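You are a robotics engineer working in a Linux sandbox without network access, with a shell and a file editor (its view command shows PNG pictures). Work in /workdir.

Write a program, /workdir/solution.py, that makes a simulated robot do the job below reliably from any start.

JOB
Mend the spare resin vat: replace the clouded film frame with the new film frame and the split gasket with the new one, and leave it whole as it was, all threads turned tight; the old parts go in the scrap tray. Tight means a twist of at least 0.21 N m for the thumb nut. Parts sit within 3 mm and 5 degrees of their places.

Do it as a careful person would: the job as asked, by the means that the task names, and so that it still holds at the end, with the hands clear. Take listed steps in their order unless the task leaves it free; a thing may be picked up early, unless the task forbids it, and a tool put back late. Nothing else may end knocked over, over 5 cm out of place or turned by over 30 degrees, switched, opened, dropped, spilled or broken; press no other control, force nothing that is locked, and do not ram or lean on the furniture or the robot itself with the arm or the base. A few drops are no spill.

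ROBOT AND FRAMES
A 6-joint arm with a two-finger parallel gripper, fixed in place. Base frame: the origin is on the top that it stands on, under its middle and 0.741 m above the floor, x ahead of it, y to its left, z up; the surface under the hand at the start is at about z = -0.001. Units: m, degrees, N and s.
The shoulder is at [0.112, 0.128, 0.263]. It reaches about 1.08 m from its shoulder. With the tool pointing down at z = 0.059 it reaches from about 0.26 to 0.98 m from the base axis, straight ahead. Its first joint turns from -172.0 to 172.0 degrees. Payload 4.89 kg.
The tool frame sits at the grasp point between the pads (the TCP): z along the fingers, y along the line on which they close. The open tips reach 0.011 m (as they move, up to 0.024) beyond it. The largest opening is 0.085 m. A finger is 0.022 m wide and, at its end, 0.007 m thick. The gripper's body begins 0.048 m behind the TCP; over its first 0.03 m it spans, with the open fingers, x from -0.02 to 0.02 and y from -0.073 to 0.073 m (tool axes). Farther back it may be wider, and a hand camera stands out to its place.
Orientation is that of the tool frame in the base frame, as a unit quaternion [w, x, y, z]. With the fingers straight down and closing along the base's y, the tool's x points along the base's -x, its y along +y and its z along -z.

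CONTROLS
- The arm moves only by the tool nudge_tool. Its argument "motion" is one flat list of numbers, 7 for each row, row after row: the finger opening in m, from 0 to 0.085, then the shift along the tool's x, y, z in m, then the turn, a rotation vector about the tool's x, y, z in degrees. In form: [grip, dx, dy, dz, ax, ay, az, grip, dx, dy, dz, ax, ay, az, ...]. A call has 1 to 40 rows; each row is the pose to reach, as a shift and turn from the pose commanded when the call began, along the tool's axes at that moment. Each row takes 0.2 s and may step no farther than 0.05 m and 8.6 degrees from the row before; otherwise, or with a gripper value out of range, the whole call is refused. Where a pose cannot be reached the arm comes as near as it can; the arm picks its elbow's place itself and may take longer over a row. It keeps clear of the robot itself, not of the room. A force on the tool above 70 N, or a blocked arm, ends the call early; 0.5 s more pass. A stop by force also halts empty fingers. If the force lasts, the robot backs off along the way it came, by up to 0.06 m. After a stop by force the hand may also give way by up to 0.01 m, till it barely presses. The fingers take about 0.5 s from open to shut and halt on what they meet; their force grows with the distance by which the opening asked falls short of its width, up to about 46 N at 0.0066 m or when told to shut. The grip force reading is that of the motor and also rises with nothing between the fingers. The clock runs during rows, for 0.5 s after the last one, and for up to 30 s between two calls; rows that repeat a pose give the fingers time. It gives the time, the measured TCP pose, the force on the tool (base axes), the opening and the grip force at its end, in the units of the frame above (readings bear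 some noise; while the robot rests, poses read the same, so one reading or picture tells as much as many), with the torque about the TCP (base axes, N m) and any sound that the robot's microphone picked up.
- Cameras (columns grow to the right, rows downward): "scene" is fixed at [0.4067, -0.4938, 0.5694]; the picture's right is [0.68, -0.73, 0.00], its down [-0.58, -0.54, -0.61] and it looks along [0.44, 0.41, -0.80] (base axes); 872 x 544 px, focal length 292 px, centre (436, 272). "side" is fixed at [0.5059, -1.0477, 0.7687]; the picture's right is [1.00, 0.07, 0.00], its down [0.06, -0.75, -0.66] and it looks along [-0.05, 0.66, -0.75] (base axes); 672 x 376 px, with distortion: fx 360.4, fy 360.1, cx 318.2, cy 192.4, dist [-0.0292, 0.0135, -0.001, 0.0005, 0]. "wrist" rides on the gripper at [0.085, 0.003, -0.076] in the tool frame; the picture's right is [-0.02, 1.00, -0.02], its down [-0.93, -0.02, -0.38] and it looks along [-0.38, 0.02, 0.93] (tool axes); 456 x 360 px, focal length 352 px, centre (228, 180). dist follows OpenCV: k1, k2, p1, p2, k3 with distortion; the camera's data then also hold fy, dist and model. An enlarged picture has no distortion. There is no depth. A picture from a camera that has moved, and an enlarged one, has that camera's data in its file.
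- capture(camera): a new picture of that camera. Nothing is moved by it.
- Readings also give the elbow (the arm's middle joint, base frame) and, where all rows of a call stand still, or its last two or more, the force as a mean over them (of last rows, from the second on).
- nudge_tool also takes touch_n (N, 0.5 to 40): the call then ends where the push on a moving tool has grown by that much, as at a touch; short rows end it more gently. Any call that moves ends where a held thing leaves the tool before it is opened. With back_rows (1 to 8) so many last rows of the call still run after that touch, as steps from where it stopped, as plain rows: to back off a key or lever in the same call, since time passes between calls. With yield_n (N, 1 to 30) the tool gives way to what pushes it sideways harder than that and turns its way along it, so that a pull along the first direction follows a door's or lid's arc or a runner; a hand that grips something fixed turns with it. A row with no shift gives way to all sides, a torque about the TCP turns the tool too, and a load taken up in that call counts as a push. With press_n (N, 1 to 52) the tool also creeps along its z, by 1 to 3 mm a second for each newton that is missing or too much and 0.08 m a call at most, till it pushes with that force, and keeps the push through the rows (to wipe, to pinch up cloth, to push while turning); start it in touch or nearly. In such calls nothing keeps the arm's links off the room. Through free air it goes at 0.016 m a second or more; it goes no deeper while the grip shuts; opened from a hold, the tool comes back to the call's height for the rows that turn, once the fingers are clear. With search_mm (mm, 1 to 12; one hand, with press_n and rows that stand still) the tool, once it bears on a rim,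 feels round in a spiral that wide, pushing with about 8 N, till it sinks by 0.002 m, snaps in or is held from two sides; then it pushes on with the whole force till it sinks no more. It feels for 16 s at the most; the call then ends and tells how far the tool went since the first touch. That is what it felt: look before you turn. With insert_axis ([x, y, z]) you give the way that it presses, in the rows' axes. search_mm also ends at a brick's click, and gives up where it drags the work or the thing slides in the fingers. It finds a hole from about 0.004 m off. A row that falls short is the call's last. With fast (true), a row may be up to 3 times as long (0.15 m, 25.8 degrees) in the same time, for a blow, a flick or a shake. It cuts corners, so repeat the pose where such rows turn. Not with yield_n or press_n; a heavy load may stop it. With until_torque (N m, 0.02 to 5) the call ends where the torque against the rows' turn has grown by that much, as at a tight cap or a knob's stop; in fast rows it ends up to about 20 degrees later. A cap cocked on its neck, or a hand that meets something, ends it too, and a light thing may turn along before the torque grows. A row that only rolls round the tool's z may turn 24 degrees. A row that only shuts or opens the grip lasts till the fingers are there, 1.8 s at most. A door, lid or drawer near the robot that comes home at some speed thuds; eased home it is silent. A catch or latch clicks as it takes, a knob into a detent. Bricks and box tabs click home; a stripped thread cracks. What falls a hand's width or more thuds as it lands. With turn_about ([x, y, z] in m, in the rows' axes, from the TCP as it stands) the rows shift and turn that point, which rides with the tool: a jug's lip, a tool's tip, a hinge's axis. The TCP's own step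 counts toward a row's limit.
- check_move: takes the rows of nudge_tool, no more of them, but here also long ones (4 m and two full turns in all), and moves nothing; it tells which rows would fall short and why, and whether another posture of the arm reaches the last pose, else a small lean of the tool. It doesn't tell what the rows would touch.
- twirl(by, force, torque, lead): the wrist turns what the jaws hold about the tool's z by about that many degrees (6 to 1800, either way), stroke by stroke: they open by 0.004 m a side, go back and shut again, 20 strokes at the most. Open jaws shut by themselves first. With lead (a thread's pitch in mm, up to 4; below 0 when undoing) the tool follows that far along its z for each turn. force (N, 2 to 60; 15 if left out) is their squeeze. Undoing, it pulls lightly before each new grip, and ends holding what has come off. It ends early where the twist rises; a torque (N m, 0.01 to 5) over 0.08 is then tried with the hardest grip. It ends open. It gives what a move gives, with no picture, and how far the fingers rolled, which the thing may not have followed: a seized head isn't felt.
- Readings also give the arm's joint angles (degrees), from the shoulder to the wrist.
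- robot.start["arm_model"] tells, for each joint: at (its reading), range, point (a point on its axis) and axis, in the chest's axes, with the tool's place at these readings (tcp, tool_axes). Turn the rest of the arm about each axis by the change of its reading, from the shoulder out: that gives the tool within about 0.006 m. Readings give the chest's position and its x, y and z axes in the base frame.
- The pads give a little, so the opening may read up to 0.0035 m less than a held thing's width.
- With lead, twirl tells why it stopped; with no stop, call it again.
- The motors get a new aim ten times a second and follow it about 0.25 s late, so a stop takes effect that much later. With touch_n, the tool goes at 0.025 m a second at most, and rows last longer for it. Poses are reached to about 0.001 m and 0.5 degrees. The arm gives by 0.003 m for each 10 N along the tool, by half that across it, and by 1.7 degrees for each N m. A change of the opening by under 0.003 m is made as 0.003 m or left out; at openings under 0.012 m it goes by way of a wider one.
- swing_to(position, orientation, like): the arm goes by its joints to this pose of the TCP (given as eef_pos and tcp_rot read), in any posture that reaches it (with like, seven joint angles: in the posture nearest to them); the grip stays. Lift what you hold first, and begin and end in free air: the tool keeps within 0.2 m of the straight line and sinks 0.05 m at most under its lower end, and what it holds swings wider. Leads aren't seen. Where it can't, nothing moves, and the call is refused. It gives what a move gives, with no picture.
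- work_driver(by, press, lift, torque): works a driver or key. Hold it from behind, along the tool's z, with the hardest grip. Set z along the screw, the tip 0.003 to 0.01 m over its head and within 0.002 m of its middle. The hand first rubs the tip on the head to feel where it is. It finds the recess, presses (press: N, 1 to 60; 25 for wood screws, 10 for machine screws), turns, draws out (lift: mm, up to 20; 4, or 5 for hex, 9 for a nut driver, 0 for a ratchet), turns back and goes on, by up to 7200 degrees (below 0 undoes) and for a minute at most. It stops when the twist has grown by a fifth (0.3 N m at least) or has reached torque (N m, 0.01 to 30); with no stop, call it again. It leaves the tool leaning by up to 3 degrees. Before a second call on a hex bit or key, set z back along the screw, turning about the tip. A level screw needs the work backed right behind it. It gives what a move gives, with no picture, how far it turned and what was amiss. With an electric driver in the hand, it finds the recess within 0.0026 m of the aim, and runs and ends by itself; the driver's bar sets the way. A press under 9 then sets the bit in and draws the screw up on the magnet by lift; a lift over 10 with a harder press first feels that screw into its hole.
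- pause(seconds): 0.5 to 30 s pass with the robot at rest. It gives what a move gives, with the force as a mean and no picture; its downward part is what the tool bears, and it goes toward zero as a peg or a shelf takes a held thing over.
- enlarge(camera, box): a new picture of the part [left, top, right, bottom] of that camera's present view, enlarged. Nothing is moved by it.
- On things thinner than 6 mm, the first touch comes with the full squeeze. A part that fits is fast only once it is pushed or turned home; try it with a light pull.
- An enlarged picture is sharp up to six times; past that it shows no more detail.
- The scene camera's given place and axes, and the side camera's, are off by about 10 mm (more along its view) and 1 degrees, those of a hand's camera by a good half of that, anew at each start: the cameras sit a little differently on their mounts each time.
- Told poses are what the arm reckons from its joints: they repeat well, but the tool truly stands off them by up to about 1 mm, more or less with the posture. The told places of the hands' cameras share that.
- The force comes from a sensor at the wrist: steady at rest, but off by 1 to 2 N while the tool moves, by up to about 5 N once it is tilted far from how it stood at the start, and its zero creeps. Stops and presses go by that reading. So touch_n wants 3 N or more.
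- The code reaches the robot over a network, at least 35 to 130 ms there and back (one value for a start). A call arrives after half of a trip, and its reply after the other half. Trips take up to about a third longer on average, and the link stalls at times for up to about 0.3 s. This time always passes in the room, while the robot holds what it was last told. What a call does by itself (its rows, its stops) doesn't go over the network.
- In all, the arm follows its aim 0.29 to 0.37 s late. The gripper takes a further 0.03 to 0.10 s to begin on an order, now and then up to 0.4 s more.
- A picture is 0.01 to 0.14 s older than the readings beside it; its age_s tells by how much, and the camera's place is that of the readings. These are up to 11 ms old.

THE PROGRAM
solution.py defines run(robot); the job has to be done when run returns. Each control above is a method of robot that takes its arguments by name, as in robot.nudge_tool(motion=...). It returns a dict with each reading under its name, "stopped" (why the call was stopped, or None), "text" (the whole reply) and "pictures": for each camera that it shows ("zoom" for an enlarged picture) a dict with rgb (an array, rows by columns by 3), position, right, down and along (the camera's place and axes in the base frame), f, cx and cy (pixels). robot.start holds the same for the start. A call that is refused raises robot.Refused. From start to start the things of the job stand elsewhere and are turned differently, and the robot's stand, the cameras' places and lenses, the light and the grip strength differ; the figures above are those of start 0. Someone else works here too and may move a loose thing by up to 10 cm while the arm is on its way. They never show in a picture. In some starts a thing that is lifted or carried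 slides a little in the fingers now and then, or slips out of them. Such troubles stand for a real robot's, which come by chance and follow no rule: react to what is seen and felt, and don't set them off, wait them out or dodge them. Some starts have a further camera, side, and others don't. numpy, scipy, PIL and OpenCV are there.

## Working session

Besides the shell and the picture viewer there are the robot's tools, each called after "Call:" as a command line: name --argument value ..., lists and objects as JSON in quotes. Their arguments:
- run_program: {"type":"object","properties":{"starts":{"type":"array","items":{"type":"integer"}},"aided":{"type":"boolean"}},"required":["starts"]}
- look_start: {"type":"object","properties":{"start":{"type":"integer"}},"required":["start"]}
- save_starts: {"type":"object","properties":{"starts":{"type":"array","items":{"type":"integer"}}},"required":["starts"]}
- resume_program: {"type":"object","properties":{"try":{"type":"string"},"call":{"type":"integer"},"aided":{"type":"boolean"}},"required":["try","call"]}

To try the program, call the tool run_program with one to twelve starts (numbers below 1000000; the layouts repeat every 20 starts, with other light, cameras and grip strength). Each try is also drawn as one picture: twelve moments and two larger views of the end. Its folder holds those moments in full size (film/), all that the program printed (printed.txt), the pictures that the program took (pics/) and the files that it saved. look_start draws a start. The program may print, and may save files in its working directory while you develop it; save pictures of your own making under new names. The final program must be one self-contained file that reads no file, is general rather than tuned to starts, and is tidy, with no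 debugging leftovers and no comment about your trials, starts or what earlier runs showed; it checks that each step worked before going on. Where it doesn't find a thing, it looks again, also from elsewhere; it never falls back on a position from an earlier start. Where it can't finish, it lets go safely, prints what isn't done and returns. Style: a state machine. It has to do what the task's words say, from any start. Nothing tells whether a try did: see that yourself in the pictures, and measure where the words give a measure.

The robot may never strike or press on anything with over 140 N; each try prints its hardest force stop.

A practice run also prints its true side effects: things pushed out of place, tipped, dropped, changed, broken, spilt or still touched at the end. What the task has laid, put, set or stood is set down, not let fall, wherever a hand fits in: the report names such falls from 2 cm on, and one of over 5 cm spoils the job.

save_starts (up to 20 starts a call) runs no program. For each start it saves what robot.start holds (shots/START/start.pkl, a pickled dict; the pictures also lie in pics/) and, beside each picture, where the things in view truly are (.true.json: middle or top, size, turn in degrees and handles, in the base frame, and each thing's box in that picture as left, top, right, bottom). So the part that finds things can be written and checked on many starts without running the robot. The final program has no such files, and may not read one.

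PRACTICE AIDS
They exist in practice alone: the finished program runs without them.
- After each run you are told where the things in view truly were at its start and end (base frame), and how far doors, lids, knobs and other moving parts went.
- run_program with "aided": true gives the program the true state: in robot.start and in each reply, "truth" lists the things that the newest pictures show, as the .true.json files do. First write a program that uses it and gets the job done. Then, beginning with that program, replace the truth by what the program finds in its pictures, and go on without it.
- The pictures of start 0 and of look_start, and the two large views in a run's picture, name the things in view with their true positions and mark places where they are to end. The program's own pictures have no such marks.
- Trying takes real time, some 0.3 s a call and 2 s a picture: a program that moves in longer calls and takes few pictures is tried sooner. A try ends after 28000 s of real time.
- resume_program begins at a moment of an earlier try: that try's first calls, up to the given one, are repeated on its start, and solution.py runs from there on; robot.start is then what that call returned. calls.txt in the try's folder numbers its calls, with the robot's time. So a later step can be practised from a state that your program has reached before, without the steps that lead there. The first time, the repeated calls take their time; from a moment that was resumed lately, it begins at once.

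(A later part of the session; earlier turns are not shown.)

```bash
cd /workdir && cat src/a_geometry.py src/b_arm.py
```

```text
"""Mend the spare resin vat: swap its film frame and gasket and close it up again.

The job is a state machine (class Job). Arm does the moving, and Bench keeps track of where the
things are. Poses are 4 x 4 matrices in the base frame; lengths are in metres, angles in degrees.
"""
import itertools
from contextlib import suppress
from dataclasses import dataclass, replace

import cv2
import numpy as np
from scipy import ndimage
from scipy.spatial import cKDTree
from scipy.spatial.transform import Rotation

UP = np.array([0.0, 0.0, 1.0])


class Setback(Exception):
    """A step did not work, and may be tried again."""


# ---------------------------------------------------------------------------- geometry

def pose(place=(0, 0, 0), turn=(0, 0, 0)):
    """The pose with this origin and this rotation vector."""
    result = np.eye(4)
    result[:3, :3] = Rotation.from_rotvec(turn, degrees=True).as_matrix()
    result[:3, 3] = place
    return result


def level(place, yaw):
    return pose(place, (0, 0, yaw))


def yawed(angle):
    return pose(turn=(0, 0, angle))


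def raised(frame, height):
    return pose(UP * height) @ frame


def apply(frame, points):
    return np.asarray(points) @ frame[:3, :3].T + frame[:3, 3]


def turn_of(frame):
    return Rotation.from_matrix(frame[:3, :3]).as_rotvec(degrees=True)


def yaw_of(frame):
    return np.degrees(np.arctan2(frame[1, 0], frame[0, 0]))


def tilt_of(frame):
    return np.degrees(np.arccos(np.clip(frame[2, 2], -1, 1)))


def wrap(angle, period=360):
    return (angle + period / 2) % period - period / 2


def unit(vector):
    return vector / np.linalg.norm(vector, axis=-1, keepdims=True)


def apart(one, other):
    """The level distance between two poses."""
    return np.linalg.norm(one[:2, 3] - other[:2, 3])


def lattice(*axes):
    """All points with these x, y and z values."""
    return np.array(list(itertools.product(*axes)), float)


def cheapest(options):
    """The options, tuples that begin with a cost, in order; the impossible ones are left out."""
    return sorted((option for option in options if np.isfinite(option[0])), key=lambda o: o[0])


inverse = np.linalg.inv
HAND_DOWN = pose(turn=(180, 0, 0))


# ---------------------------------------------------------------------------- arm

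SHOULDER = np.array([0.06, 0.0, 0.263])
UPPER_ARM, FOREARM, WRIST_OFFSET, WRIST_LINK, HAND_LENGTH = 0.425, 0.392, 0.134, 0.1, 0.242
ROLL_LIMIT = 168
WIDE_OPEN = 0.085
FINGERTIP = 0.0245
HAND_BALLS = np.array([  # x, y, z in the tool frame, and radius
    (0, 0.03, -0.035, 0.022), (0, -0.03, -0.035, 0.022), (0, 0.04, -0.07, 0.03),
    (0, -0.04, -0.07, 0.03), (0, 0, -0.11, 0.045), (0, 0, -0.17, 0.045),
    (0.095, 0, -0.095, 0.035), (-0.055, 0, -0.13, 0.03), (0, 0, 0.005, 0.012)])
STAND = cKDTree(lattice(np.linspace(-0.155, 0.155, 32), np.linspace(-0.215, 0.135, 36), np.linspace(0.06, 0.1, 5)))


class Posture:
    """How the arm stands, elbow up, when the tool is at a pose."""

    def __init__(self, tool):
        self.tool = tool
        along = tool[:3, 2]
        self.wrist = tool[:3, 3] - HAND_LENGTH * along
        x, y, _ = self.wrist - SHOULDER
        swing = np.arctan2(y, x) - np.arcsin(min(1, WRIST_OFFSET / np.hypot(x, y)))
        self.left = np.array([-np.sin(swing), np.cos(swing), 0])
        back = unit(np.cross(self.left, along))
        self.knuckle = self.wrist + WRIST_LINK * back
        self.forearm_end = self.knuckle - WRIST_OFFSET * self.left
        self.stretch = np.linalg.norm(self.forearm_end - SHOULDER)
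        self.ahead = np.cross(self.left, UP) @ (self.forearm_end - SHOULDER)
        self.swing = np.degrees(swing)
        self.roll = np.degrees(np.arctan2(np.cross(back, tool[:3, 0]) @ along, back @ tool[:3, 0]))

    @property
    def possible(self):
        return 0.125 < self.stretch < 0.808 and self.ahead > 0.09 and abs(self.roll) < ROLL_LIMIT + 3

    def clearance(self, obstacles):
        """The least gap between hand, wrist or forearm and a tree of obstacle points."""
        line = unit(self.forearm_end - SHOULDER)
        out = (UPPER_ARM ** 2 - FOREARM ** 2 + self.stretch ** 2) / (2 * self.stretch)
        rise = np.sqrt(max(0, UPPER_ARM ** 2 - out ** 2))
        elbow = SHOULDER + out * line + rise * np.cross(line, self.left)
        links = np.vstack([np.linspace(elbow, self.forearm_end, 9),
                           np.linspace(self.forearm_end, self.knuckle, 4), self.wrist])
        centres = np.vstack([apply(self.tool, HAND_BALLS[:, :3]), links])
        radii = np.append(HAND_BALLS[:, 3], np.full(len(links), 0.06))
        return np.min(obstacles.query(centres)[0] - radii)


def hanging(place, roll):
    """The tool pointing down at a place, with the wrist at this roll."""
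    tool = pose(place) @ HAND_DOWN
    return tool @ yawed(roll - Posture(tool).roll)


def outward(frame):
    """The level direction from the robot's axis to a pose."""
    return unit((frame[:3, 3] - SHOULDER) * (1, 1, 0))


def within_reach(tool):
    """The pose, shifted towards or away from the robot's axis till the arm gets there."""
    for _ in range(30):
        posture = Posture(tool)
        if posture.stretch < 0.8 and posture.ahead > 0.13:
            break
        tool = pose(outward(tool) * (-0.01 if posture.stretch > 0.5 else 0.01)) @ tool
    return tool


def line(start, goal, step=0.04, turn_step=8):
    """Poses on the straight way from start to goal."""
    shift, turn = goal[:3, 3] - start[:3, 3], turn_of(inverse(start) @ goal)
    count = int(max(np.linalg.norm(shift) / step, np.linalg.norm(turn) / turn_step)) + 1
    return [pose(shift * t) @ start @ pose(turn=turn * t) for t in np.arange(1, count + 1) / count]


def arc(start, goal, step=0.04, turn_step=7.5):
    """Poses on a way round the robot's axis on which the wrist's roll stays in its range."""
    first, last = Posture(start), Posture(goal)
    change = goal @ inverse(start)
    rough = (last.swing - last.roll) - (first.swing - first.roll)
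    twist = np.degrees(np.arctan2(change[1, 0] - change[0, 1], change[0, 0] + change[1, 1]))
    twist = rough + wrap(twist - rough)
    lean = turn_of(yawed(-twist) @ change)
    ends = [frame[:3, 3] - SHOULDER for frame in (start, goal)]
    a, b = [np.array([np.hypot(x, y), np.arctan2(y, x), z]) for x, y, z in ends]
    length = np.linalg.norm((b - a) * (1, max(a[0], b[0]), 1))
    count = int(max(length / step, np.hypot(twist, np.linalg.norm(lean)) / turn_step)) + 1
    way = []
    for t in np.arange(1, count + 1) / count:
        radius, bearing, z = a + t * (b - a)
        frame = yawed(t * twist) @ pose(turn=t * lean) @ start
        frame[:3, 3] = SHOULDER + (radius * np.cos(bearing), radius * np.sin(bearing), z)
        way.append(frame)
    return way


class Arm:
    """Moves the tool through poses of the base frame and keeps the latest reading."""

    def __init__(self, robot):
        self.robot = robot
        self.reading = robot.start
        self.aim = self.pose
        self.opening = min(WIDE_OPEN, robot.start["width"])
        self.obstacles = STAND

    @property
    def pose(self):
        w, x, y, z = self.reading["tcp_rot"]
        return pose(self.reading["eef_pos"], Rotation.from_quat([x, y, z, w]).as_rotvec(degrees=True))

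    @property
    def width(self):
        return self.reading["width"]

    @property
    def roll(self):
        return self.reading["joint angles"][-1]

    @property
    def twist(self):
        """The torque against a clockwise turn of the tool."""
        return -self.pose[:3, 2] @ self.reading["wrist_torque"]

    def gap(self, tool, load=None, obstacles=None):
        """The least gap between the obstacles and the arm or a load, given as points of the tool."""
        obstacles = obstacles or self.obstacles
        gap = Posture(tool).clearance(obstacles)
        return gap if load is None else min(gap, obstacles.query(apply(tool, load))[0].min())

    def strain(self, tool, load=None):
        """How unwelcome a pose is: zero when at ease, infinite when impossible."""
        posture = Posture(tool)
        if not posture.possible or self.gap(tool, load, STAND) < 0.007:
            return np.inf
        return (100 * max(0, 0.035 - self.gap(tool, load)) + max(0, abs(posture.roll) - 150) / 20
                + 60 * max(0, posture.stretch - 0.785, 0.15 - posture.ahead))

    def rows(self, poses):
        rows, before = [], np.zeros(3)
        for frame in poses:
            step = inverse(self.aim) @ frame
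            turn = turn_of(step)
            if np.linalg.norm(turn - before) > 180:
                turn += 360 * unit(-turn if np.linalg.norm(turn) > 60 else before)
            rows += [self.opening, *step[:3, 3], *turn]
            before = turn
        return [float(value) for value in rows]

    def route(self, goal, load=None, further=()):
        """The lowest way to a goal that is clear and within reach, as are any further poses; or None."""
        wanted = min(0.03, self.gap(self.aim, load), self.gap(goal, load)) - 0.005
        options = []
        for height in (0, 0.2, 0.3, 0.4):
            first, last = [within_reach(raised(end, height - end[2, 3])) if end[2, 3] < height else end
                           for end in (self.aim, goal)]
            corners = [self.aim, first, *map(within_reach, arc(first, last)[:-1]), last, goal]
            way = [tool for a, b in zip(corners, corners[1:]) if a is not b for tool in line(a, b, 0.046)]
            if min(self.gap(tool, load, STAND) for tool in way) > min(0.007, wanted):
                options.append((max(0, wanted - min(self.gap(tool, load) for tool in way)), way))
        for _, way in cheapest(options):
            reply = self.robot.check_move(motion=self.rows(way[::-3][::-1] + list(further)))
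            if not reply.get("would fall short"):
                return way
        return None

    def follow(self, poses, **options):
        """Go through the poses. Returns whether a touch or twist that was asked for came first."""
        for first in range(0, len(poses), 22):
            part = poses[first:first + 22]
            self.reading = self.robot.nudge_tool(motion=self.rows(part), **options)
            stopped = self.reading["stopped"]
            if "out of reach" in self.reading["text"]:
                self.aim = self.pose
                raise Setback("the arm fell short")
            if stopped or "press_n" in options:
                self.aim = self.pose
                if stopped and (not options or "left the tool" in stopped):
                    raise Setback(stopped)
                return True
            miss = inverse(part[-1]) @ self.pose
            trust = 0.3 if np.linalg.norm(self.reading["contact_force"]) < 2 else 0
            self.aim = part[-1] @ pose(trust * miss[:3, 3], trust * turn_of(miss))
        return False

    def go(self, goal, step=0.04, **options):
        return self.follow(line(self.aim, goal, step), **options)

    def feel(self, goal, force, near=0.0):
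        """Go gently towards a goal till the way is barred. Returns whether it was.

        A touch farther than near from the goal counts only if the tool then gets no further.
        """
        stops = []
        while self.go(goal, 0.004, touch_n=force):
            stops.append(np.linalg.norm((goal - self.pose)[:3, 3]))
            if stops[-1] < near or len(stops) > 1 and stops[-1] > stops[-2] - 0.001:
                return True
        return False

    def travel(self, goal, load=None):
        way = self.route(goal, load)
        if not way:
            raise Setback("the arm cannot get there")
        self.follow(way)

    def roll_to(self, roll, lead=0.0, step=23.5, **options):
        """Roll the wrist, advancing by the lead with each full turn."""
        turn = roll - self.roll
        turns = np.linspace(0, turn, int(abs(turn) / step) + 2)[1:]
        return self.follow([self.aim @ level(UP * lead * t / 360, t) for t in turns], **options)

    def grip(self, opening):
        self.opening = opening
        self.follow([self.aim])
        return self.width

    def force(self):
        """The mean force on the tool at rest."""
        self.reading = self.robot.pause(seconds=0.5)
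        return np.array(self.reading.get("mean force", self.reading["contact_force"]))
```

```bash
cd /workdir && cat src/d_bench.py
```

```text
# ---------------------------------------------------------------------------- bench

@dataclass(eq=False)
class Part:
    """A part of the vat. The fingertips go to its hold and close along its y axis."""
    name: str
    shape: Shape
    seat: tuple
    hold: tuple
    thickness: float
    place: np.ndarray = None


OPEN_FINGER = lattice((-0.03, 0.022), (0.033, 0.09), (-0.03, 0.018))
MAP_CELL = 0.005


class Bench:
    """What is known about the table and the things on it, and the looking that tells it."""

    def __init__(self, robot, arm):
        self.robot, self.arm = robot, arm
        self.mount = inverse(arm.pose) @ View(robot.start["pictures"]["wrist"]).frame
        self.mount_error = np.eye(4)
        self.fixed_cameras = [name for name in ("scene", "side") if name in robot.start["pictures"]]
        self.scale, self.table = 1.02, 0.0
        self.carrier = Part("carrier", CARRIER, (0, 0, 0), (-0.045, 0.0495, 0.004), 0.022)
        self.old_frame = Part("clouded frame", OLD_FRAME, (0, 0, 0.01), (0, TAB_Y, 0.0055), 0.005)
        self.new_frame = Part("new frame", NEW_FRAME, (0, 0, 0.01), (0, TAB_Y, 0.0055), 0.005)
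        tab = (GASKET_TAB_X, TAB_Y, 0.0055)
        self.old_gasket = Part("split gasket", OLD_GASKET, (0, 0, 0.013), tab, 0.005)
        self.new_gasket = Part("new gasket", NEW_GASKET, (0, 0, 0.013), tab, 0.005)
        self.body = Part("vat body", BODY, (0, 0, 0.016), (0, WALL_Y, 0.018), 0.0085)
        self.cover = Part("dust cover", COVER, (0, 0, 0.043), (0, 0, 0.0125), 0.014)
        self.nuts = [Part("thumb nut", NUT, (x, 0, 0.049), (0, 0, 0.005), 0.025) for x in (STUD_X, -STUD_X)]
        self.worn, self.spares = [self.old_frame, self.old_gasket], [self.new_frame, self.new_gasket]
        self.stack = [self.carrier, self.old_frame, self.old_gasket, self.body, *self.nuts, self.cover]
        self.parts = self.stack + self.spares
        self.leaflet = np.zeros((0, 3))
        self.tray = self.tray_size = self.map = self.open_table = None

    def seat(self, part, carrier=None):
        """Where a part belongs on the carrier."""
        return (self.carrier.place if carrier is None else carrier) @ pose(self.scale * np.array(part.seat))

    def set_vat(self, carrier):
        for part in self.stack:
            part.place = self.seat(part, carrier)

    def flat(self, place):
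        return level((*place[:2, 3], self.table), yaw_of(place))

    # -- taking pictures

    def picture(self):
        view = View(self.robot.capture(camera="wrist")["pictures"]["wrist"])
        view.frame = view.frame @ self.mount_error
        for side in (1, -1):
            view.hide(apply(self.arm.pose, OPEN_FINGER * (1, side, 1)))
        view.hide(self.leaflet)
        return view

    def aimed(self, tool, target, distance, aside=0.0):
        """The tool, shifted so that its camera has the target in view at this distance."""
        ahead = apply(tool @ self.mount, distance * np.array([aside, -0.1, 1]))
        return pose(target[:3, 3] - ahead) @ tool

    def look_at(self, target, distance, earlier=()):
        """A picture of a place, taken from elsewhere than the earlier ones."""
        options = []
        for lean, yaw in itertools.product((0, 15, -12, 28), (90, 270, 0, 180)):
            tool = yawed(yaw_of(target) + yaw) @ HAND_DOWN @ pose(turn=(0, lean, 0))
            wanted = self.aimed(tool, target, distance)
            tool = within_reach(wanted)
            cost = (self.arm.strain(tool) + abs(lean) / 15 + 0.5 * (yaw % 180 == 0)
                    + 10 * apart(tool, wanted) / distance + abs(Posture(tool).roll - self.arm.roll) / 300
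                    + 3 * sum(apart(tool @ self.mount, view.frame) < 0.12 for view in earlier))
            options.append((cost, tool))
        for _, tool in cheapest(options):
            way = self.arm.route(tool)
            if way:
                self.arm.opening = WIDE_OPEN
                self.arm.follow(way)
                return self.picture()
        raise Setback("there is no place to look from")

    def circle(self, target, stations):
        """Pictures of a place from those stations (roll, lean, distance, aside) that are free."""
        views = []
        for roll, lean, distance, aside in stations:
            tool = target
            for _ in range(3):
                tool = hanging(tool[:3, 3], roll) @ pose(turn=(0, lean, 0))
                tool = within_reach(self.aimed(tool, target, distance, aside))
            way = self.arm.gap(tool) > 0.025 and Posture(tool).possible and self.arm.route(tool)
            if way:
                self.arm.follow(way)
                views.append(self.picture())
        return views

    def from_afar(self, shape, height):
        """Rough places of a shape in the fixed cameras, the likeliest first."""
        found = []
        for name in self.fixed_cameras:
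            view = View(self.robot.capture(camera=name)["pictures"][name])
            found += spot(shape, self.scale, [view], np.array([0.1, 0, self.table + height]), 1.0)
        return [place for _, place in cheapest((-score, place) for score, place in found if score > 0.45)]

    # -- the first look round

    def sight_vat(self):
        """The rough place of the vat's cover, confirmed by the wrist camera."""
        ahead = np.degrees(np.arctan2(self.arm.pose[1, 3], self.arm.pose[0, 3]))
        sweep = [yawed(ahead + turn) @ pose((reach, 0, 0.04))
                 for turn in (0, 40, -40, 80, -80) for reach in (0.4, 0.75)]
        for guess in self.from_afar(COVER, 0.04)[:3] + sweep:
            try:
                found = spot(COVER, self.scale, [self.look_at(guess, 0.5)], guess[:3, 3], 0.3)
            except Setback:
                continue
            if found and found[0][0] > 0.65:
                return found[0][1]
        raise Setback("the vat is not to be seen")

    def calibrate(self, views):
        """Fit the cover, the parts' size and the wrist camera's true seat to the views."""
        place, scale, error, support = fit(COVER, self.scale, self.cover.place, views,
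                                           ("height", "tilt", "scale", "mount"), (24, 16, 10, 6, 3, 2))
        if support < 0.7:
            raise Setback("the views of the vat do not agree")
        for view in views:
            view.frame = view.frame @ error
        self.scale, self.mount_error = scale[0], self.mount_error @ error
        self.set_vat(place @ pose(-self.scale * np.array(self.cover.seat)))

    def survey(self):
        cover = self.sight_vat()
        reach = np.clip(apart(cover, pose(SHOULDER)), 0.45, 0.7)
        above = SHOULDER * (1, 1, 0) + reach * outward(cover) + 0.45 * UP
        rolls = np.arange(-165, 166, 30)[::1 if self.arm.roll < 0 else -1]
        views = []
        for roll in rolls:
            self.arm.travel(hanging(above, roll))
            views.append(self.picture())
        found = spot(COVER, self.scale, views, cover[:3, 3], 0.15)
        if not found:
            raise Setback("the vat is gone")
        self.cover.place = cover = found[0][1]
        views += self.circle(cover, [(roll, lean, 0.46, aside) for roll, lean in ((rolls[-1], 0), (0, 12))
                                     for aside in (0.38, -0.38)])
        self.calibrate(views)
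        self.table = self.carrier.place[2, 3]
        marks = triangulate(views)
        marks = marks[(np.abs(marks[:, 2] - self.table - 0.16) < 0.13)
                      & (np.linalg.norm((marks - cover[:3, 3])[:, :2], axis=1) > 0.15)]
        self.leaflet = leaning_card(marks, self.table, cover[:3, 3])
        self.arm.obstacles = cKDTree(np.vstack([STAND.data, self.leaflet]))
        for view in views:
            view.hide(self.leaflet)
        views += self.circle(cover, [(90, 28, 0.23, 0), (75, 0, 0.23, 0), (-90, 28, 0.23, 0), (-105, 0, 0.23, 0)])
        self.calibrate(views)
        for view in views:
            self.hide(view, self.stack)
        for part in self.spares:
            part.place = fit(part.shape, self.scale, self.sight(part.shape, views), views, ("height",))[0]
        self.table = np.median([part.place[2, 3] for part in (self.carrier, *self.spares)])
        for part in self.spares:
            part.place = self.flat(part.place)
            part.place = self.same_way(part.place, self.carrier.place)
        if not self.trapped():
            self.set_vat(self.flat(self.carrier.place))
        self.tray = self.sight(TRAY, views)
        self.map_table(views)

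    def sight(self, shape, views):
        """The rough place of a thing that lies on the table."""
        found = spot(shape, self.scale, views, self.flat(self.carrier.place)[:3, 3], 0.6)
        places = [place for score, place in found if score > 0.25] or self.from_afar(shape, 0)
        if not places:
            raise Setback(f"the {shape.colour} thing is not to be seen")
        return places[0]

    def map_table(self, views):
        """Map how far each spot is from the table's edge and from whatever is not a part."""
        self.map = grid(self.flat(self.carrier.place)[:3, 3], 0.55, MAP_CELL)
        paleness, seen = [overhead(views, self.map, colour)[0] for colour in ("pale", "any")]
        slope = np.stack(np.gradient(paleness)[::-1], axis=2) * ndimage.minimum_filter(seen, 5)[..., None]
        edges = []
        for yaw in range(360):
            outward = yawed(yaw)[:2, 0]
            out = (self.map - self.carrier.place[:3, 3])[..., :2] @ outward
            steps, cuts = np.histogram(out, np.arange(0.04, 0.5, 0.01), weights=slope @ outward)
            edges.append((steps.min(), out < cuts[steps.argmin()] - 0.005))
        free = (paleness > 0.62) | (self.room_from(self.parts, self.map) < 0.025)
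        free = ndimage.binary_closing(free, iterations=3) & cheapest(edges)[0][1]
        self.open_table = MAP_CELL * ndimage.distance_transform_edt(free)

    # -- keeping track

    def hide(self, view, parts):
        for part in parts:
            for solid in part.shape.solids:
                view.hide(apply(part.place, self.scale * Shape("", [solid]).points))

    @staticmethod
    def same_way(place, like):
        """The pose of a part that looks alike both ways round, turned as nearly as it can be like another."""
        return place @ yawed(180 * (abs(wrap(yaw_of(place) - yaw_of(like))) > 90))

    def match(self, part, views, radius, heights, free=()):
        """The best place of a part in the views near where it was, or None."""
        twins = [other for other in self.parts if other is not part and (
            other.shape is part.shape or other not in self.stack and part.shape.colour == "grey")]
        guesses = [(-score, guess) for z in heights
                   for score, guess in spot(part.shape, self.scale, views, np.append(part.place[:2, 3], z), radius)
                   if score > 0.3 and all(apart(guess, twin.place) > 0.02 for twin in twins)]
        starts = [part.place]
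        for _, guess in cheapest(guesses)[:4]:
            guess = self.same_way(guess, part.place)
            if not free:
                guess = pose(guess[:3, 3] - part.place[:3, 3]) @ part.place @ yawed(
                    0 if part.shape.round else yaw_of(guess) - yaw_of(part.place))
            shifts = (0, 0.007, -0.007) if part is self.body else [0]
            starts += [guess @ pose(shift) for shift in lattice(shifts, shifts, [0])]
        place, _, _, support = max((fit(part.shape, self.scale, start, views, free) for start in starts),
                                   key=lambda result: result[3])
        return place if guesses and support > 0.45 else None

    def views_of(self, part, *distances):
        views = []
        for distance in distances:
            views.append(self.look_at(raised(part.place, part.shape.face), distance, views))
            if part in self.spares:
                self.hide(views[-1], self.stack)
            if part is self.body:
                self.hide(views[-1], self.nuts)
        return views

    def find(self, part):
        """Bring a part's place up to date. Where it isn't as expected, look farther and from elsewhere."""
        expected, near = part.place, 0.22 if part.shape.round else 0.28
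        place = self.match(part, self.views_of(part, near), 0.03, [expected[2, 3]])
        if place is not None and apart(place, expected) < 0.004:
            part.place = place
            return
        for distances, radius in (((0.42, 0.42), 0.16), ((0.55, 0.55, 0.55), 0.45)):
            place = self.search(part, self.views_of(part, *distances), radius)
            if place is not None:
                part.place = place
                place = self.search(part, self.views_of(part, near, near), 0.03)
            part.place = expected if place is None else place
            if place is not None:
                return
        raise Setback(f"the {part.name} is not to be seen")

    def search(self, part, views, radius):
        """Like match, for a part that may lie aslant or on top of something."""
        place = self.match(part, views, radius, self.table + np.array([0, 0.016, 0.033, 0.05]), ("height", "tilt"))
        for z in (self.table, self.table + self.scale * part.seat[2]):
            if place is not None and abs(place[2, 3] - z) < 0.0025 and tilt_of(place) < 2 + 6 * part.shape.round:
                return level((*place[:2, 3], z), yaw_of(place))
        return place

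    def find_vat(self):
        """Find the topmost big part of the vat, and let the others follow if it has moved."""
        top = [part for part in self.stack if part not in self.nuts][-1]
        self.find(top)
        rigid = top is self.carrier or any(nut in self.stack for nut in self.nuts)
        if self.off_seat(top) > 0.0025 and (rigid or abs((top.place - self.seat(top))[2, 3]) < 0.003):
            self.set_vat(top.place @ pose(-self.scale * np.array(top.seat)))

    def off_seat(self, part):
        """How far the worse end of a part is from where it belongs."""
        seat = self.seat(part)
        ends = lattice([0] if part.shape.round else (STUD_X, -STUD_X), [0], [0])
        return np.linalg.norm(apply(self.same_way(part.place, seat), ends) - apply(seat, ends), axis=1).max()

    def find_tray(self):
        """Find the scrap tray; its y axis is the long one."""
        views = [self.look_at(self.tray @ yawed(90), 0.48)]
        for _ in range(3):
            views.append(self.look_at(self.tray @ yawed(90), 0.48, views))
            for _, guess in spot(TRAY, 1.0, views, self.tray[:3, 3], 0.25)[:1]:
                guess = level(guess[:3, 3], yaw_of(self.tray) + wrap(yaw_of(guess) - yaw_of(self.tray), 90))
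                self.tray, self.tray_size, _, support = fit(TRAY, 1.0, guess, views, ("sides",), (24, 16, 10, 6, 3))
                if support > 0.5:
                    return
        raise Setback("the scrap tray is not to be seen")

    # -- room on the table

    def room_from(self, parts, points):
        """How far points lie outside the footprints of the parts."""
        return -self.scale * np.max([
            part.shape.depth(apply(inverse(self.flat(part.place)), points)[..., :2] / self.scale, False)
            for part in parts], axis=0)

    def room(self, parts, points):
        """How much bare table there is round a grid of points, given the parts that lie there."""
        cells = (points - self.map[0, 0]) / MAP_CELL
        return np.minimum(sample(self.open_table, cells), self.room_from(parts, points))

    def overlaps_vat(self, part):
        return self.room_from([self.carrier], apply(part.place, self.scale * part.shape.points)).min() < 0.001

    def in_tray(self, part):
        outline = apply(inverse(self.tray) @ part.place, self.scale * part.shape.points)
        return TRAY.depth((outline / self.tray_size)[:, :2]).min() > 0.002

    def trapped(self):
        """The spare parts that reach under the vat."""
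        return [part for part in self.spares if self.overlaps_vat(part)]

    def check_room(self, place):
        """Look at a spot that should be bare, and take whatever has come there off the map."""
        view = self.look_at(place, 0.42)
        self.hide(view, self.parts)
        strays = ndimage.binary_opening(overhead([view], self.map, "gaudy")[0] > 0.5, np.ones((3, 3)))
        self.open_table = MAP_CELL * ndimage.distance_transform_edt((self.open_table > 0) & ~strays)

    def free_places(self, part, others, margin, turns):
        """Places on the table for a part, as (cost, pose): near, little turned and roomy is best."""
        room = self.room(others, self.map)
        distance = np.linalg.norm(self.map - self.flat(self.carrier.place)[:3, 3], axis=2)
        reach = np.linalg.norm((self.map - SHOULDER)[..., :2], axis=2)
        patch = grid(np.zeros(3), self.scale * np.linalg.norm(part.shape.half), MAP_CELL)
        options = []
        for turn in turns:
            yaw = yaw_of(part.place) + turn
            footprint = part.shape.depth(apply(yawed(-yaw), patch)[..., :2] / self.scale, False) > 0
            gap = cv2.erode(room, np.uint8(footprint))
            cost = (10 * distance + abs(turn) / 60 + 100 * np.maximum(0, margin - gap)
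                    + 60 * np.maximum(0, np.abs(reach - 0.61) - 0.23))
            best = (gap > 0.006) & (cost == ndimage.minimum_filter(cost, 7))
            options += [(cost[at], level(self.map[at], yaw)) for at in zip(*np.nonzero(best))]
        return cheapest(options)[:16]
```

```bash
cd /workdir && cat src/e_job.py
```

```text
# ---------------------------------------------------------------------------- hand

THREAD_PITCH = 0.001
TIGHT = 0.35


class Hand:
    """Takes, carries, sets down and turns the parts."""

    def __init__(self, arm, bench):
        self.arm, self.bench = arm, bench
        self.held = self.grip = None

    def grips(self, part, holds=None):
        """The ways to hold a part, as (cost, pose of the tool in the part's frame)."""
        x, y, z = part.hold
        yaws, leans = ((0, 90, 180, 270), [0]) if part.shape.round else ((0, 180), (0, 12, -12, 24, 32))
        options = []
        for hold, yaw, lean in itertools.product(holds or {(x, y, z), (-x, -y, z)}, yaws, leans):
            tip = self.bench.scale * np.array(hold) + UP * 0.011 * np.sin(np.radians(abs(lean)))
            options.append((abs(lean) / 10, level(tip, yaw) @ HAND_DOWN @ pose(turn=(0, lean, 0)) @ pose(-UP * FINGERTIP)))
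        return options

    def load(self, part, grip):
        return apply(inverse(grip), self.bench.scale * part.shape.points[::2])

    def aloft(self, place):
        """A part's pose, raised till it passes over the vat."""
        return raised(place, max(0.01, self.bench.table + 0.08 * self.bench.scale - place[2, 3]))

    def way_down(self, part, goal):
        """The poses by which a part nears a place: from above, or sideways under the robot's stand."""
        hover, outline = self.aloft(goal), self.bench.scale * part.shape.points
        asides = (pose(0.01 * step * outward(goal)) for step in itertools.count())
        aside = next(shift for shift in asides if STAND.query(apply(shift @ hover, outline))[0].min() > 0.022)
        if not aside[:3, 3].any():
            return [hover]
        low = raised(goal, (STAND.mins[2] + self.bench.table + TRAY.height) / 2 - goal[2, 3])
        return [aside @ hover, aside @ low, low]

    def plan(self, part, goals, grips=None, near=None):
        """The grip and the goal, out of (cost, pose) options, that suit the arm best.

        With near, the fingers should end close to that place.
        """
        def strain(way, grip):
            crowding = np.clip(0.025 - self.bench.room(others, apply(way[-1] @ grip, [fingers])).min(), 0, 0.025)
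            return 200 * crowding + max(self.arm.strain(place @ grip, self.load(part, grip)) for place in way)

        def feasible(way, grip):
            return self.arm.route(way[0] @ grip, further=[place @ grip for place in way[1:]])
        others = [other for other in self.bench.parts if other is not part]
        fingers = lattice([0], np.array([1, -1]) * (part.thickness / 2 + 0.008), [FINGERTIP])
        way_up = [self.aloft(part.place), part.place]
        grips = cheapest((cost + strain(way_up, grip), grip) for cost, grip in grips or self.grips(part))
        ways = [(cost, self.way_down(part, goal) + [goal]) for cost, goal in goals]
        options = [(cost + extra + strain(way, grip) + (0 if near is None else 40 * apart(way[-1] @ grip, near)),
                    grip, way) for cost, grip in grips for extra, way in ways]
        for _, grip, way in cheapest(options)[:12]:
            if (self.held or feasible(way_up, grip)) and feasible(way, grip):
                return grip, way[-1]
        raise Setback(f"there is no way to move the {part.name}")

    def take(self, part, grip):
        """Close the fingers on a part."""
        arm, tool = self.arm, part.place @ grip
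        arm.opening = self.bench.scale * part.thickness + 0.013
        arm.travel(self.aloft(part.place) @ grip)
        arm.go(part.place @ pose(UP * min(0.03, arm.aim[2, 3] - tool[2, 3])) @ grip)
        if arm.feel(tool, 6) and arm.pose[2, 3] > tool[2, 3] + 0.003:
            raise Setback(f"the fingers met something on their way to the {part.name}")
        if abs(arm.grip(0) - self.bench.scale * part.thickness) > 0.003:
            raise Setback(f"the fingers did not get the {part.name}")

    def lift(self, part, grip):
        """Draw a gripped part up, clear of everything; one that is cocked on the studs is set straight."""
        arm, bench = self.arm, self.bench
        place = arm.aim @ inverse(grip)
        if part in bench.stack and not part.shape.round and tilt_of(inverse(bench.carrier.place) @ place) > 3:
            place[:3, :3] = bench.same_way(bench.carrier.place, place)[:3, :3]
            arm.follow(line(arm.aim, place @ grip, turn_step=2))
        rise = self.aloft(place)[2, 3] - place[2, 3]
        if arm.feel(place @ pose(UP * rise) @ grip, 10 if part is bench.body else 7):
            arm.feel(place @ grip, 10)
            raise Setback(f"the {part.name} is held fast")
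        self.held, self.grip = part, grip
        for group in (bench.stack, bench.spares):
            if part in group:
                group.remove(part)

    def carry(self, goal):
        hover, *way = self.way_down(self.held, goal)
        self.arm.travel(hover @ self.grip, self.load(self.held, self.grip))
        for place in way:
            if self.arm.feel(place @ self.grip, 5):
                raise Setback(f"something is in the way of the {self.held.name}")
        if not self.holding():
            raise Setback(f"the {self.held.name} slipped out")

    def holding(self):
        return self.held is not None and self.arm.width > 0.5 * self.held.thickness

    def lower(self, goal):
        """Lower the held part till it bears on something. Returns how far above the goal that is."""
        tool = goal @ self.grip
        if not self.arm.feel(raised(tool, -0.008), 7 if self.held is self.bench.body else 4, 0.0095):
            raise Setback(f"there is nothing under the {self.held.name}")
        return self.arm.pose[2, 3] - tool[2, 3]

    def set_down(self, goal):
        self.carry(goal)
        if self.lower(goal) > (0.024 if self.held in self.bench.worn else 0.014):
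            raise Setback(f"something is in the way of the {self.held.name}")
        self.held.place = goal
        self.let_go()

    def insert(self, goal, slack):
        """Lower the held part into its seat, feeling for the way in if it stops short."""
        self.carry(goal)
        for attempt in range(3):
            if attempt:
                down = [float(value) for value in -self.arm.aim[2, :3]]
                self.arm.follow([self.arm.aim] * 3, press_n=4, search_mm=5, insert_axis=down)
            if self.lower(goal) < slack:
                self.held.place = goal
                return
        raise Setback(f"the {self.held.name} does not go into its seat")

    def let_go(self):
        """Open the fingers a little and draw them up."""
        arm, self.held = self.arm, None
        arm.grip(min(WIDE_OPEN, max(arm.opening, arm.width + 0.011)))
        height = self.bench.table + 0.085 * self.bench.scale + FINGERTIP
        arm.go(raised(arm.aim, max(0, height - arm.aim[2, 3])), 0.025)

    def drag(self, part, goal):
        """Tip the vat up on one foot, by its body or its bare carrier, and slide it to the goal."""
        bench, arm = self.bench, self.arm
        start, seat = bench.flat(bench.carrier.place), pose(bench.scale * np.array(part.seat))
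        feet = bench.scale * FEET
        if bench.spares:
            tracks = np.array([apply(at, feet) for at in [start] + line(start, goal, 0.01)])
            feet = feet[np.argsort(-bench.room_from(bench.spares, tracks).min(axis=0))]
        foot = feet[0]
        depth = 0.008 if part is bench.body and foot[0] * foot[1] < 0 else part.hold[2]
        hold = (-0.045 * np.sign(foot[0]), -part.hold[1] * np.sign(foot[1]), depth)
        axis = unit(np.cross(hold - foot, UP))
        tip = pose(foot, axis * (12 if bench.trapped() else 3)) @ pose(-foot)
        grips = [(cost + max(arm.strain(at @ tip @ seat @ grip) for at in (start, goal)), grip)
                 for cost, grip in self.grips(part, [hold])]
        grip, _ = self.plan(part, [(0, goal @ seat)], grips)
        self.take(part, grip)
        for at in (start @ tip, goal @ tip, goal):
            arm.follow(line(arm.aim, at @ seat @ grip, 0.007, 2))
        bench.set_vat(goal)
        self.let_go()

    def swing(self):
        """The ends of the widest roll of the wrist that keeps the hand off the obstacles."""
        rolls = np.linspace(-ROLL_LIMIT, ROLL_LIMIT, 29)
        gaps = np.array([self.arm.gap(self.arm.aim @ yawed(roll - self.arm.roll)) for roll in rolls])
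        runs, _ = ndimage.label(gaps >= min(0.012, np.median(gaps) - 0.001))
        return rolls[runs == 1 + np.argmax(np.bincount(runs)[1:])][[0, -1]]

    def regrip(self, nut, roll):
        """Open, roll the wrist and take the nut again."""
        arm, width = self.arm, self.bench.scale * nut.thickness
        arm.grip(width + 0.011)
        arm.roll_to(roll)
        arm.opening = 0
        arm.go(pose((nut.place[:3, 3] - arm.aim[:3, 3]) * (1, 1, 0)) @ arm.aim)
        if abs(arm.width - width) > 0.003:
            raise Setback("the fingers lost the thumb nut")

    def on_thread(self):
        """Tell by a light pull whether the gripped nut is on its thread."""
        arm, start = self.arm, self.arm.aim
        before = arm.force()[2]
        arm.go(raised(start, 0.0025))
        if before - arm.force()[2] < 2.5:
            return False
        arm.go(start)
        return True

    def unscrew(self, nut):
        low, high = self.swing()
        for _ in range(int(12 * 360 / (high - low))):
            self.regrip(nut, high)
            self.arm.roll_to(low, THREAD_PITCH)
            if not self.on_thread():
                return
        raise Setback("the thumb nut does not come off")

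    def start_thread(self, nut):
        """Give the held nut, set on its stud, a quarter turn under a light push."""
        arm, (low, high) = self.arm, self.swing()
        arm.roll_to(max(low, min(arm.roll, high - 90)))
        arm.roll_to(min(high, arm.roll + 90), step=12, press_n=3)
        if not self.on_thread():
            raise Setback("the thumb nut does not take the thread")
        nut.place, self.held = arm.pose @ inverse(self.grip), None
        self.bench.stack.append(nut)

    def screw_down(self, nut):
        low, high = self.swing()
        for _ in range(int(12 * 360 / (high - low))):
            self.regrip(nut, low)
            if self.arm.roll_to(high, THREAD_PITCH, until_torque=0.15) and self.tighten(nut, low, high):
                return
        raise Setback("the thumb nut does not get tight")

    def tighten(self, nut, low, high):
        """Turn a seated nut in small steps. Returns whether the twist got as high as wanted."""
        self.regrip(nut, low)
        firm = 0
        for roll in np.arange(low + 8, high, 8):
            self.arm.roll_to(roll, THREAD_PITCH, 5)
            firm += self.arm.twist > TIGHT
            if firm == 3:
                return True
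        return False


# ---------------------------------------------------------------------------- job

class Job:
    """The state machine. A state that meets a setback tidies up, and is entered again."""

    ATTEMPTS = 5

    def __init__(self, robot):
        self.robot = robot
        self.arm = Arm(robot)
        self.bench = bench = Bench(robot, self.arm)
        self.hand = Hand(self.arm, bench)
        self.home = None
        self.states = [
            ("look the bench over", self.survey),
            ("take the cover off", self.take_off, bench.cover),
            ("stand the vat free", self.free_vat, bench.body),
            ("take the first nut off", self.take_off, bench.nuts[0]),
            ("take the second nut off", self.take_off, bench.nuts[1]),
            ("take the body off", self.take_off, bench.body),
            ("scrap the split gasket", self.scrap, bench.old_gasket),
            ("scrap the clouded frame", self.scrap, bench.old_frame),
            ("free the new parts", self.free_vat, bench.carrier),
            ("fit the new frame", self.put_on, bench.new_frame),
            ("fit the new gasket", self.put_on, bench.new_gasket),
            ("fit the body", self.put_on, bench.body),
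            ("tighten the first nut", self.screw_on, bench.nuts[0]),
            ("tighten the second nut", self.screw_on, bench.nuts[1]),
            ("put the vat back", self.return_vat),
            ("fit the cover", self.put_on, bench.cover)]
        self.state = 0

    def run(self):
        failures = 0
        while self.state < len(self.states):
            _, action, *arguments = self.states[self.state]
            try:
                if failures:
                    self.recover()
                action(*arguments)
                self.state, failures = self.state + 1, 0
            except (Setback, self.robot.Refused) as trouble:
                failures += 1
                if failures == self.ATTEMPTS:
                    self.give_up(trouble)
                    return
        print("The vat is mended.")

    def recover(self):
        """Get the hand empty and clear; a part that is still held is laid elsewhere on the table."""
        hand, part = self.hand, self.hand.held
        if part:
            part.place = self.bench.flat(self.arm.pose @ inverse(hand.grip))
        if hand.holding():
            places = [option for option in self.parking(part) if apart(option[1], part.place) > 0.03]
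            hand.lift(part, hand.grip)
            hand.set_down(hand.plan(part, places, [(0, hand.grip)])[1])
        else:
            hand.let_go()
            if part:
                self.bench.find(part)

    def give_up(self, trouble):
        with suppress(Setback, self.robot.Refused):
            self.recover()
        with suppress(Setback, self.robot.Refused):
            if self.hand.holding():
                self.hand.lower(self.bench.flat(self.arm.aim @ inverse(self.hand.grip)))
                self.hand.let_go()
        print(f"Stopped: {trouble}. Not done: {', '.join(s[0] for s in self.states[self.state:])}.")

    # -- where things can go

    def workable(self, carrier):
        """Whether the arm can turn both nuts of a vat that stands there."""
        return all(min(self.arm.strain(self.hand.aloft(self.bench.seat(nut, carrier)) @ grip)
                       for _, grip in self.hand.grips(nut)) < 1 for nut in self.bench.nuts)

    def work_place(self):
        """Where the vat has to go to be worked on, or None if it can stay."""
        bench = self.bench
        if not bench.trapped() and self.workable(bench.carrier.place):
            return None
        loose = [part for part in bench.parts if part not in bench.stack]
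        places = bench.free_places(bench.carrier, loose, 0.018, (0, 3, -3, 7, -7, 15, -15, 30, -30))
        return next((place for _, place in places if self.workable(place)), None)

    def neighbours(self, part):
        """What a parked part has to keep off: the other parts, the vat's way and a place for its body."""
        bench = self.bench
        others = [other for other in bench.parts if other is not part]
        for place in (self.work_place(), self.home if part is bench.cover else None):
            if place is not None:
                others += [replace(bench.carrier, place=at) for at in line(bench.flat(bench.carrier.place), place)]
        if part is not bench.body and bench.body in bench.stack and bench.spares:
            others += [replace(bench.body, place=place) for _, place in self.parking(bench.body)[:1]]
        return others

    def parked(self, part):
        outline = apply(part.place, self.bench.scale * part.shape.points[None])
        return self.bench.room(self.neighbours(part), outline).min() > 0.002

    def parking(self, part):
        """Where a part that comes off the vat can go, as (cost, pose)."""
        bench, others = self.bench, self.neighbours(part)
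        if part in bench.worn:
            slots = [bench.tray @ level((0, side * 0.0615 * bench.scale, 0.003), turn)
                     for side in (1, -1) for turn in (0, 180)]
            return [(200 * max(0, 0.11 - min(apart(slot, other.place) for other in others)), slot) for slot in slots]
        if part.shape.round:
            return [(cost, place @ yawed(turn)) for cost, place in bench.free_places(part, others, 0.03, [0])
                    for turn in range(0, 360, 45)]
        return bench.free_places(part, others, 0.025, (0, 20, -20, 40, -40, 65, -65, 90))

    # -- the states

    def survey(self):
        self.arm.opening = WIDE_OPEN
        self.arm.go(within_reach(raised(self.arm.aim, max(0, 0.42 - self.arm.aim[2, 3]))))
        self.bench.survey()

    def take_off(self, part):
        bench, hand = self.bench, self.hand
        if self.parked(part):
            return
        for _, place in self.parking(part)[:1]:
            bench.check_room(place)
        if part in bench.stack:
            bench.find_vat()
        if part not in bench.stack or part in bench.nuts:
            bench.find(part)
        if part in bench.nuts and part in bench.stack:
            grip, _ = hand.plan(part, [(0, part.place)])
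            hand.take(part, grip)
            hand.unscrew(part)
            part.place = self.arm.aim @ inverse(grip)
            hand.lift(part, grip)
            _, goal = hand.plan(part, self.parking(part), [(0, grip)])
        else:
            grip, goal = hand.plan(part, self.parking(part))
            hand.take(part, grip)
            hand.lift(part, grip)
        hand.set_down(goal)

    def free_vat(self, handle):
        bench = self.bench
        goal = self.work_place()
        if goal is not None:
            bench.find_vat()
            if self.home is None:
                self.home = bench.flat(bench.carrier.place)
            trapped = bench.trapped()
            self.hand.drag(handle, goal)
            bench.find_vat()
            for part in trapped:
                bench.find(part)
        if not self.workable(bench.carrier.place):
            raise Setback("the vat is out of reach")
        if handle is bench.carrier and bench.trapped():
            raise Setback(f"the {bench.trapped()[0].name} is stuck under the carrier")

    def scrap(self, part):
        bench, hand = self.bench, self.hand
        bench.find_tray()
        if bench.in_tray(part):
            return
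        bench.find_vat() if part in bench.stack else bench.find(part)
        grip, goal = hand.plan(part, self.parking(part), near=bench.tray)
        hand.take(part, grip)
        hand.lift(part, grip)
        hand.set_down(goal)

    def fetch(self, part):
        """Pick a loose part up. Returns the pose in which it is to go on the vat."""
        bench, hand = self.bench, self.hand
        if bench.overlaps_vat(part):
            self.take_off(part)
        bench.find_vat()
        bench.find(part)
        turns = range(0, 360, 90 if part.shape.round else 180)
        grip, goal = hand.plan(part, [(20 * (turn > 0 and part in (bench.body, bench.cover)), bench.seat(part) @ yawed(turn))
                                      for turn in turns])
        hand.take(part, grip)
        hand.lift(part, grip)
        return goal

    def put_on(self, part):
        bench = self.bench
        self.hand.insert(self.fetch(part), 0.002 if part is bench.cover else 0.012)
        self.hand.let_go()
        bench.find(part)
        if bench.off_seat(part) > 0.004:
            raise Setback(f"the {part.name} is not in its seat")
        bench.stack.append(part)

    def screw_on(self, nut):
        bench, hand = self.bench, self.hand
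        if nut in bench.stack:
            bench.find_vat()
            bench.find(nut)
            hand.take(nut, hand.plan(nut, [(0, nut.place)])[0])
        else:
            hand.insert(raised(self.fetch(nut), 0.007 * bench.scale), 0.003)
            hand.start_thread(nut)
        hand.screw_down(nut)
        hand.let_go()

    def return_vat(self):
        bench = self.bench

        def at_home(place):
            return apart(place, self.home) < 0.035 and abs(wrap(yaw_of(place) - yaw_of(self.home))) < 20
        if self.home is not None and not at_home(bench.carrier.place):
            bench.find_vat()
            self.hand.drag(bench.body, self.home)
            bench.find_vat()


def run(robot):
    Job(robot).run()
```

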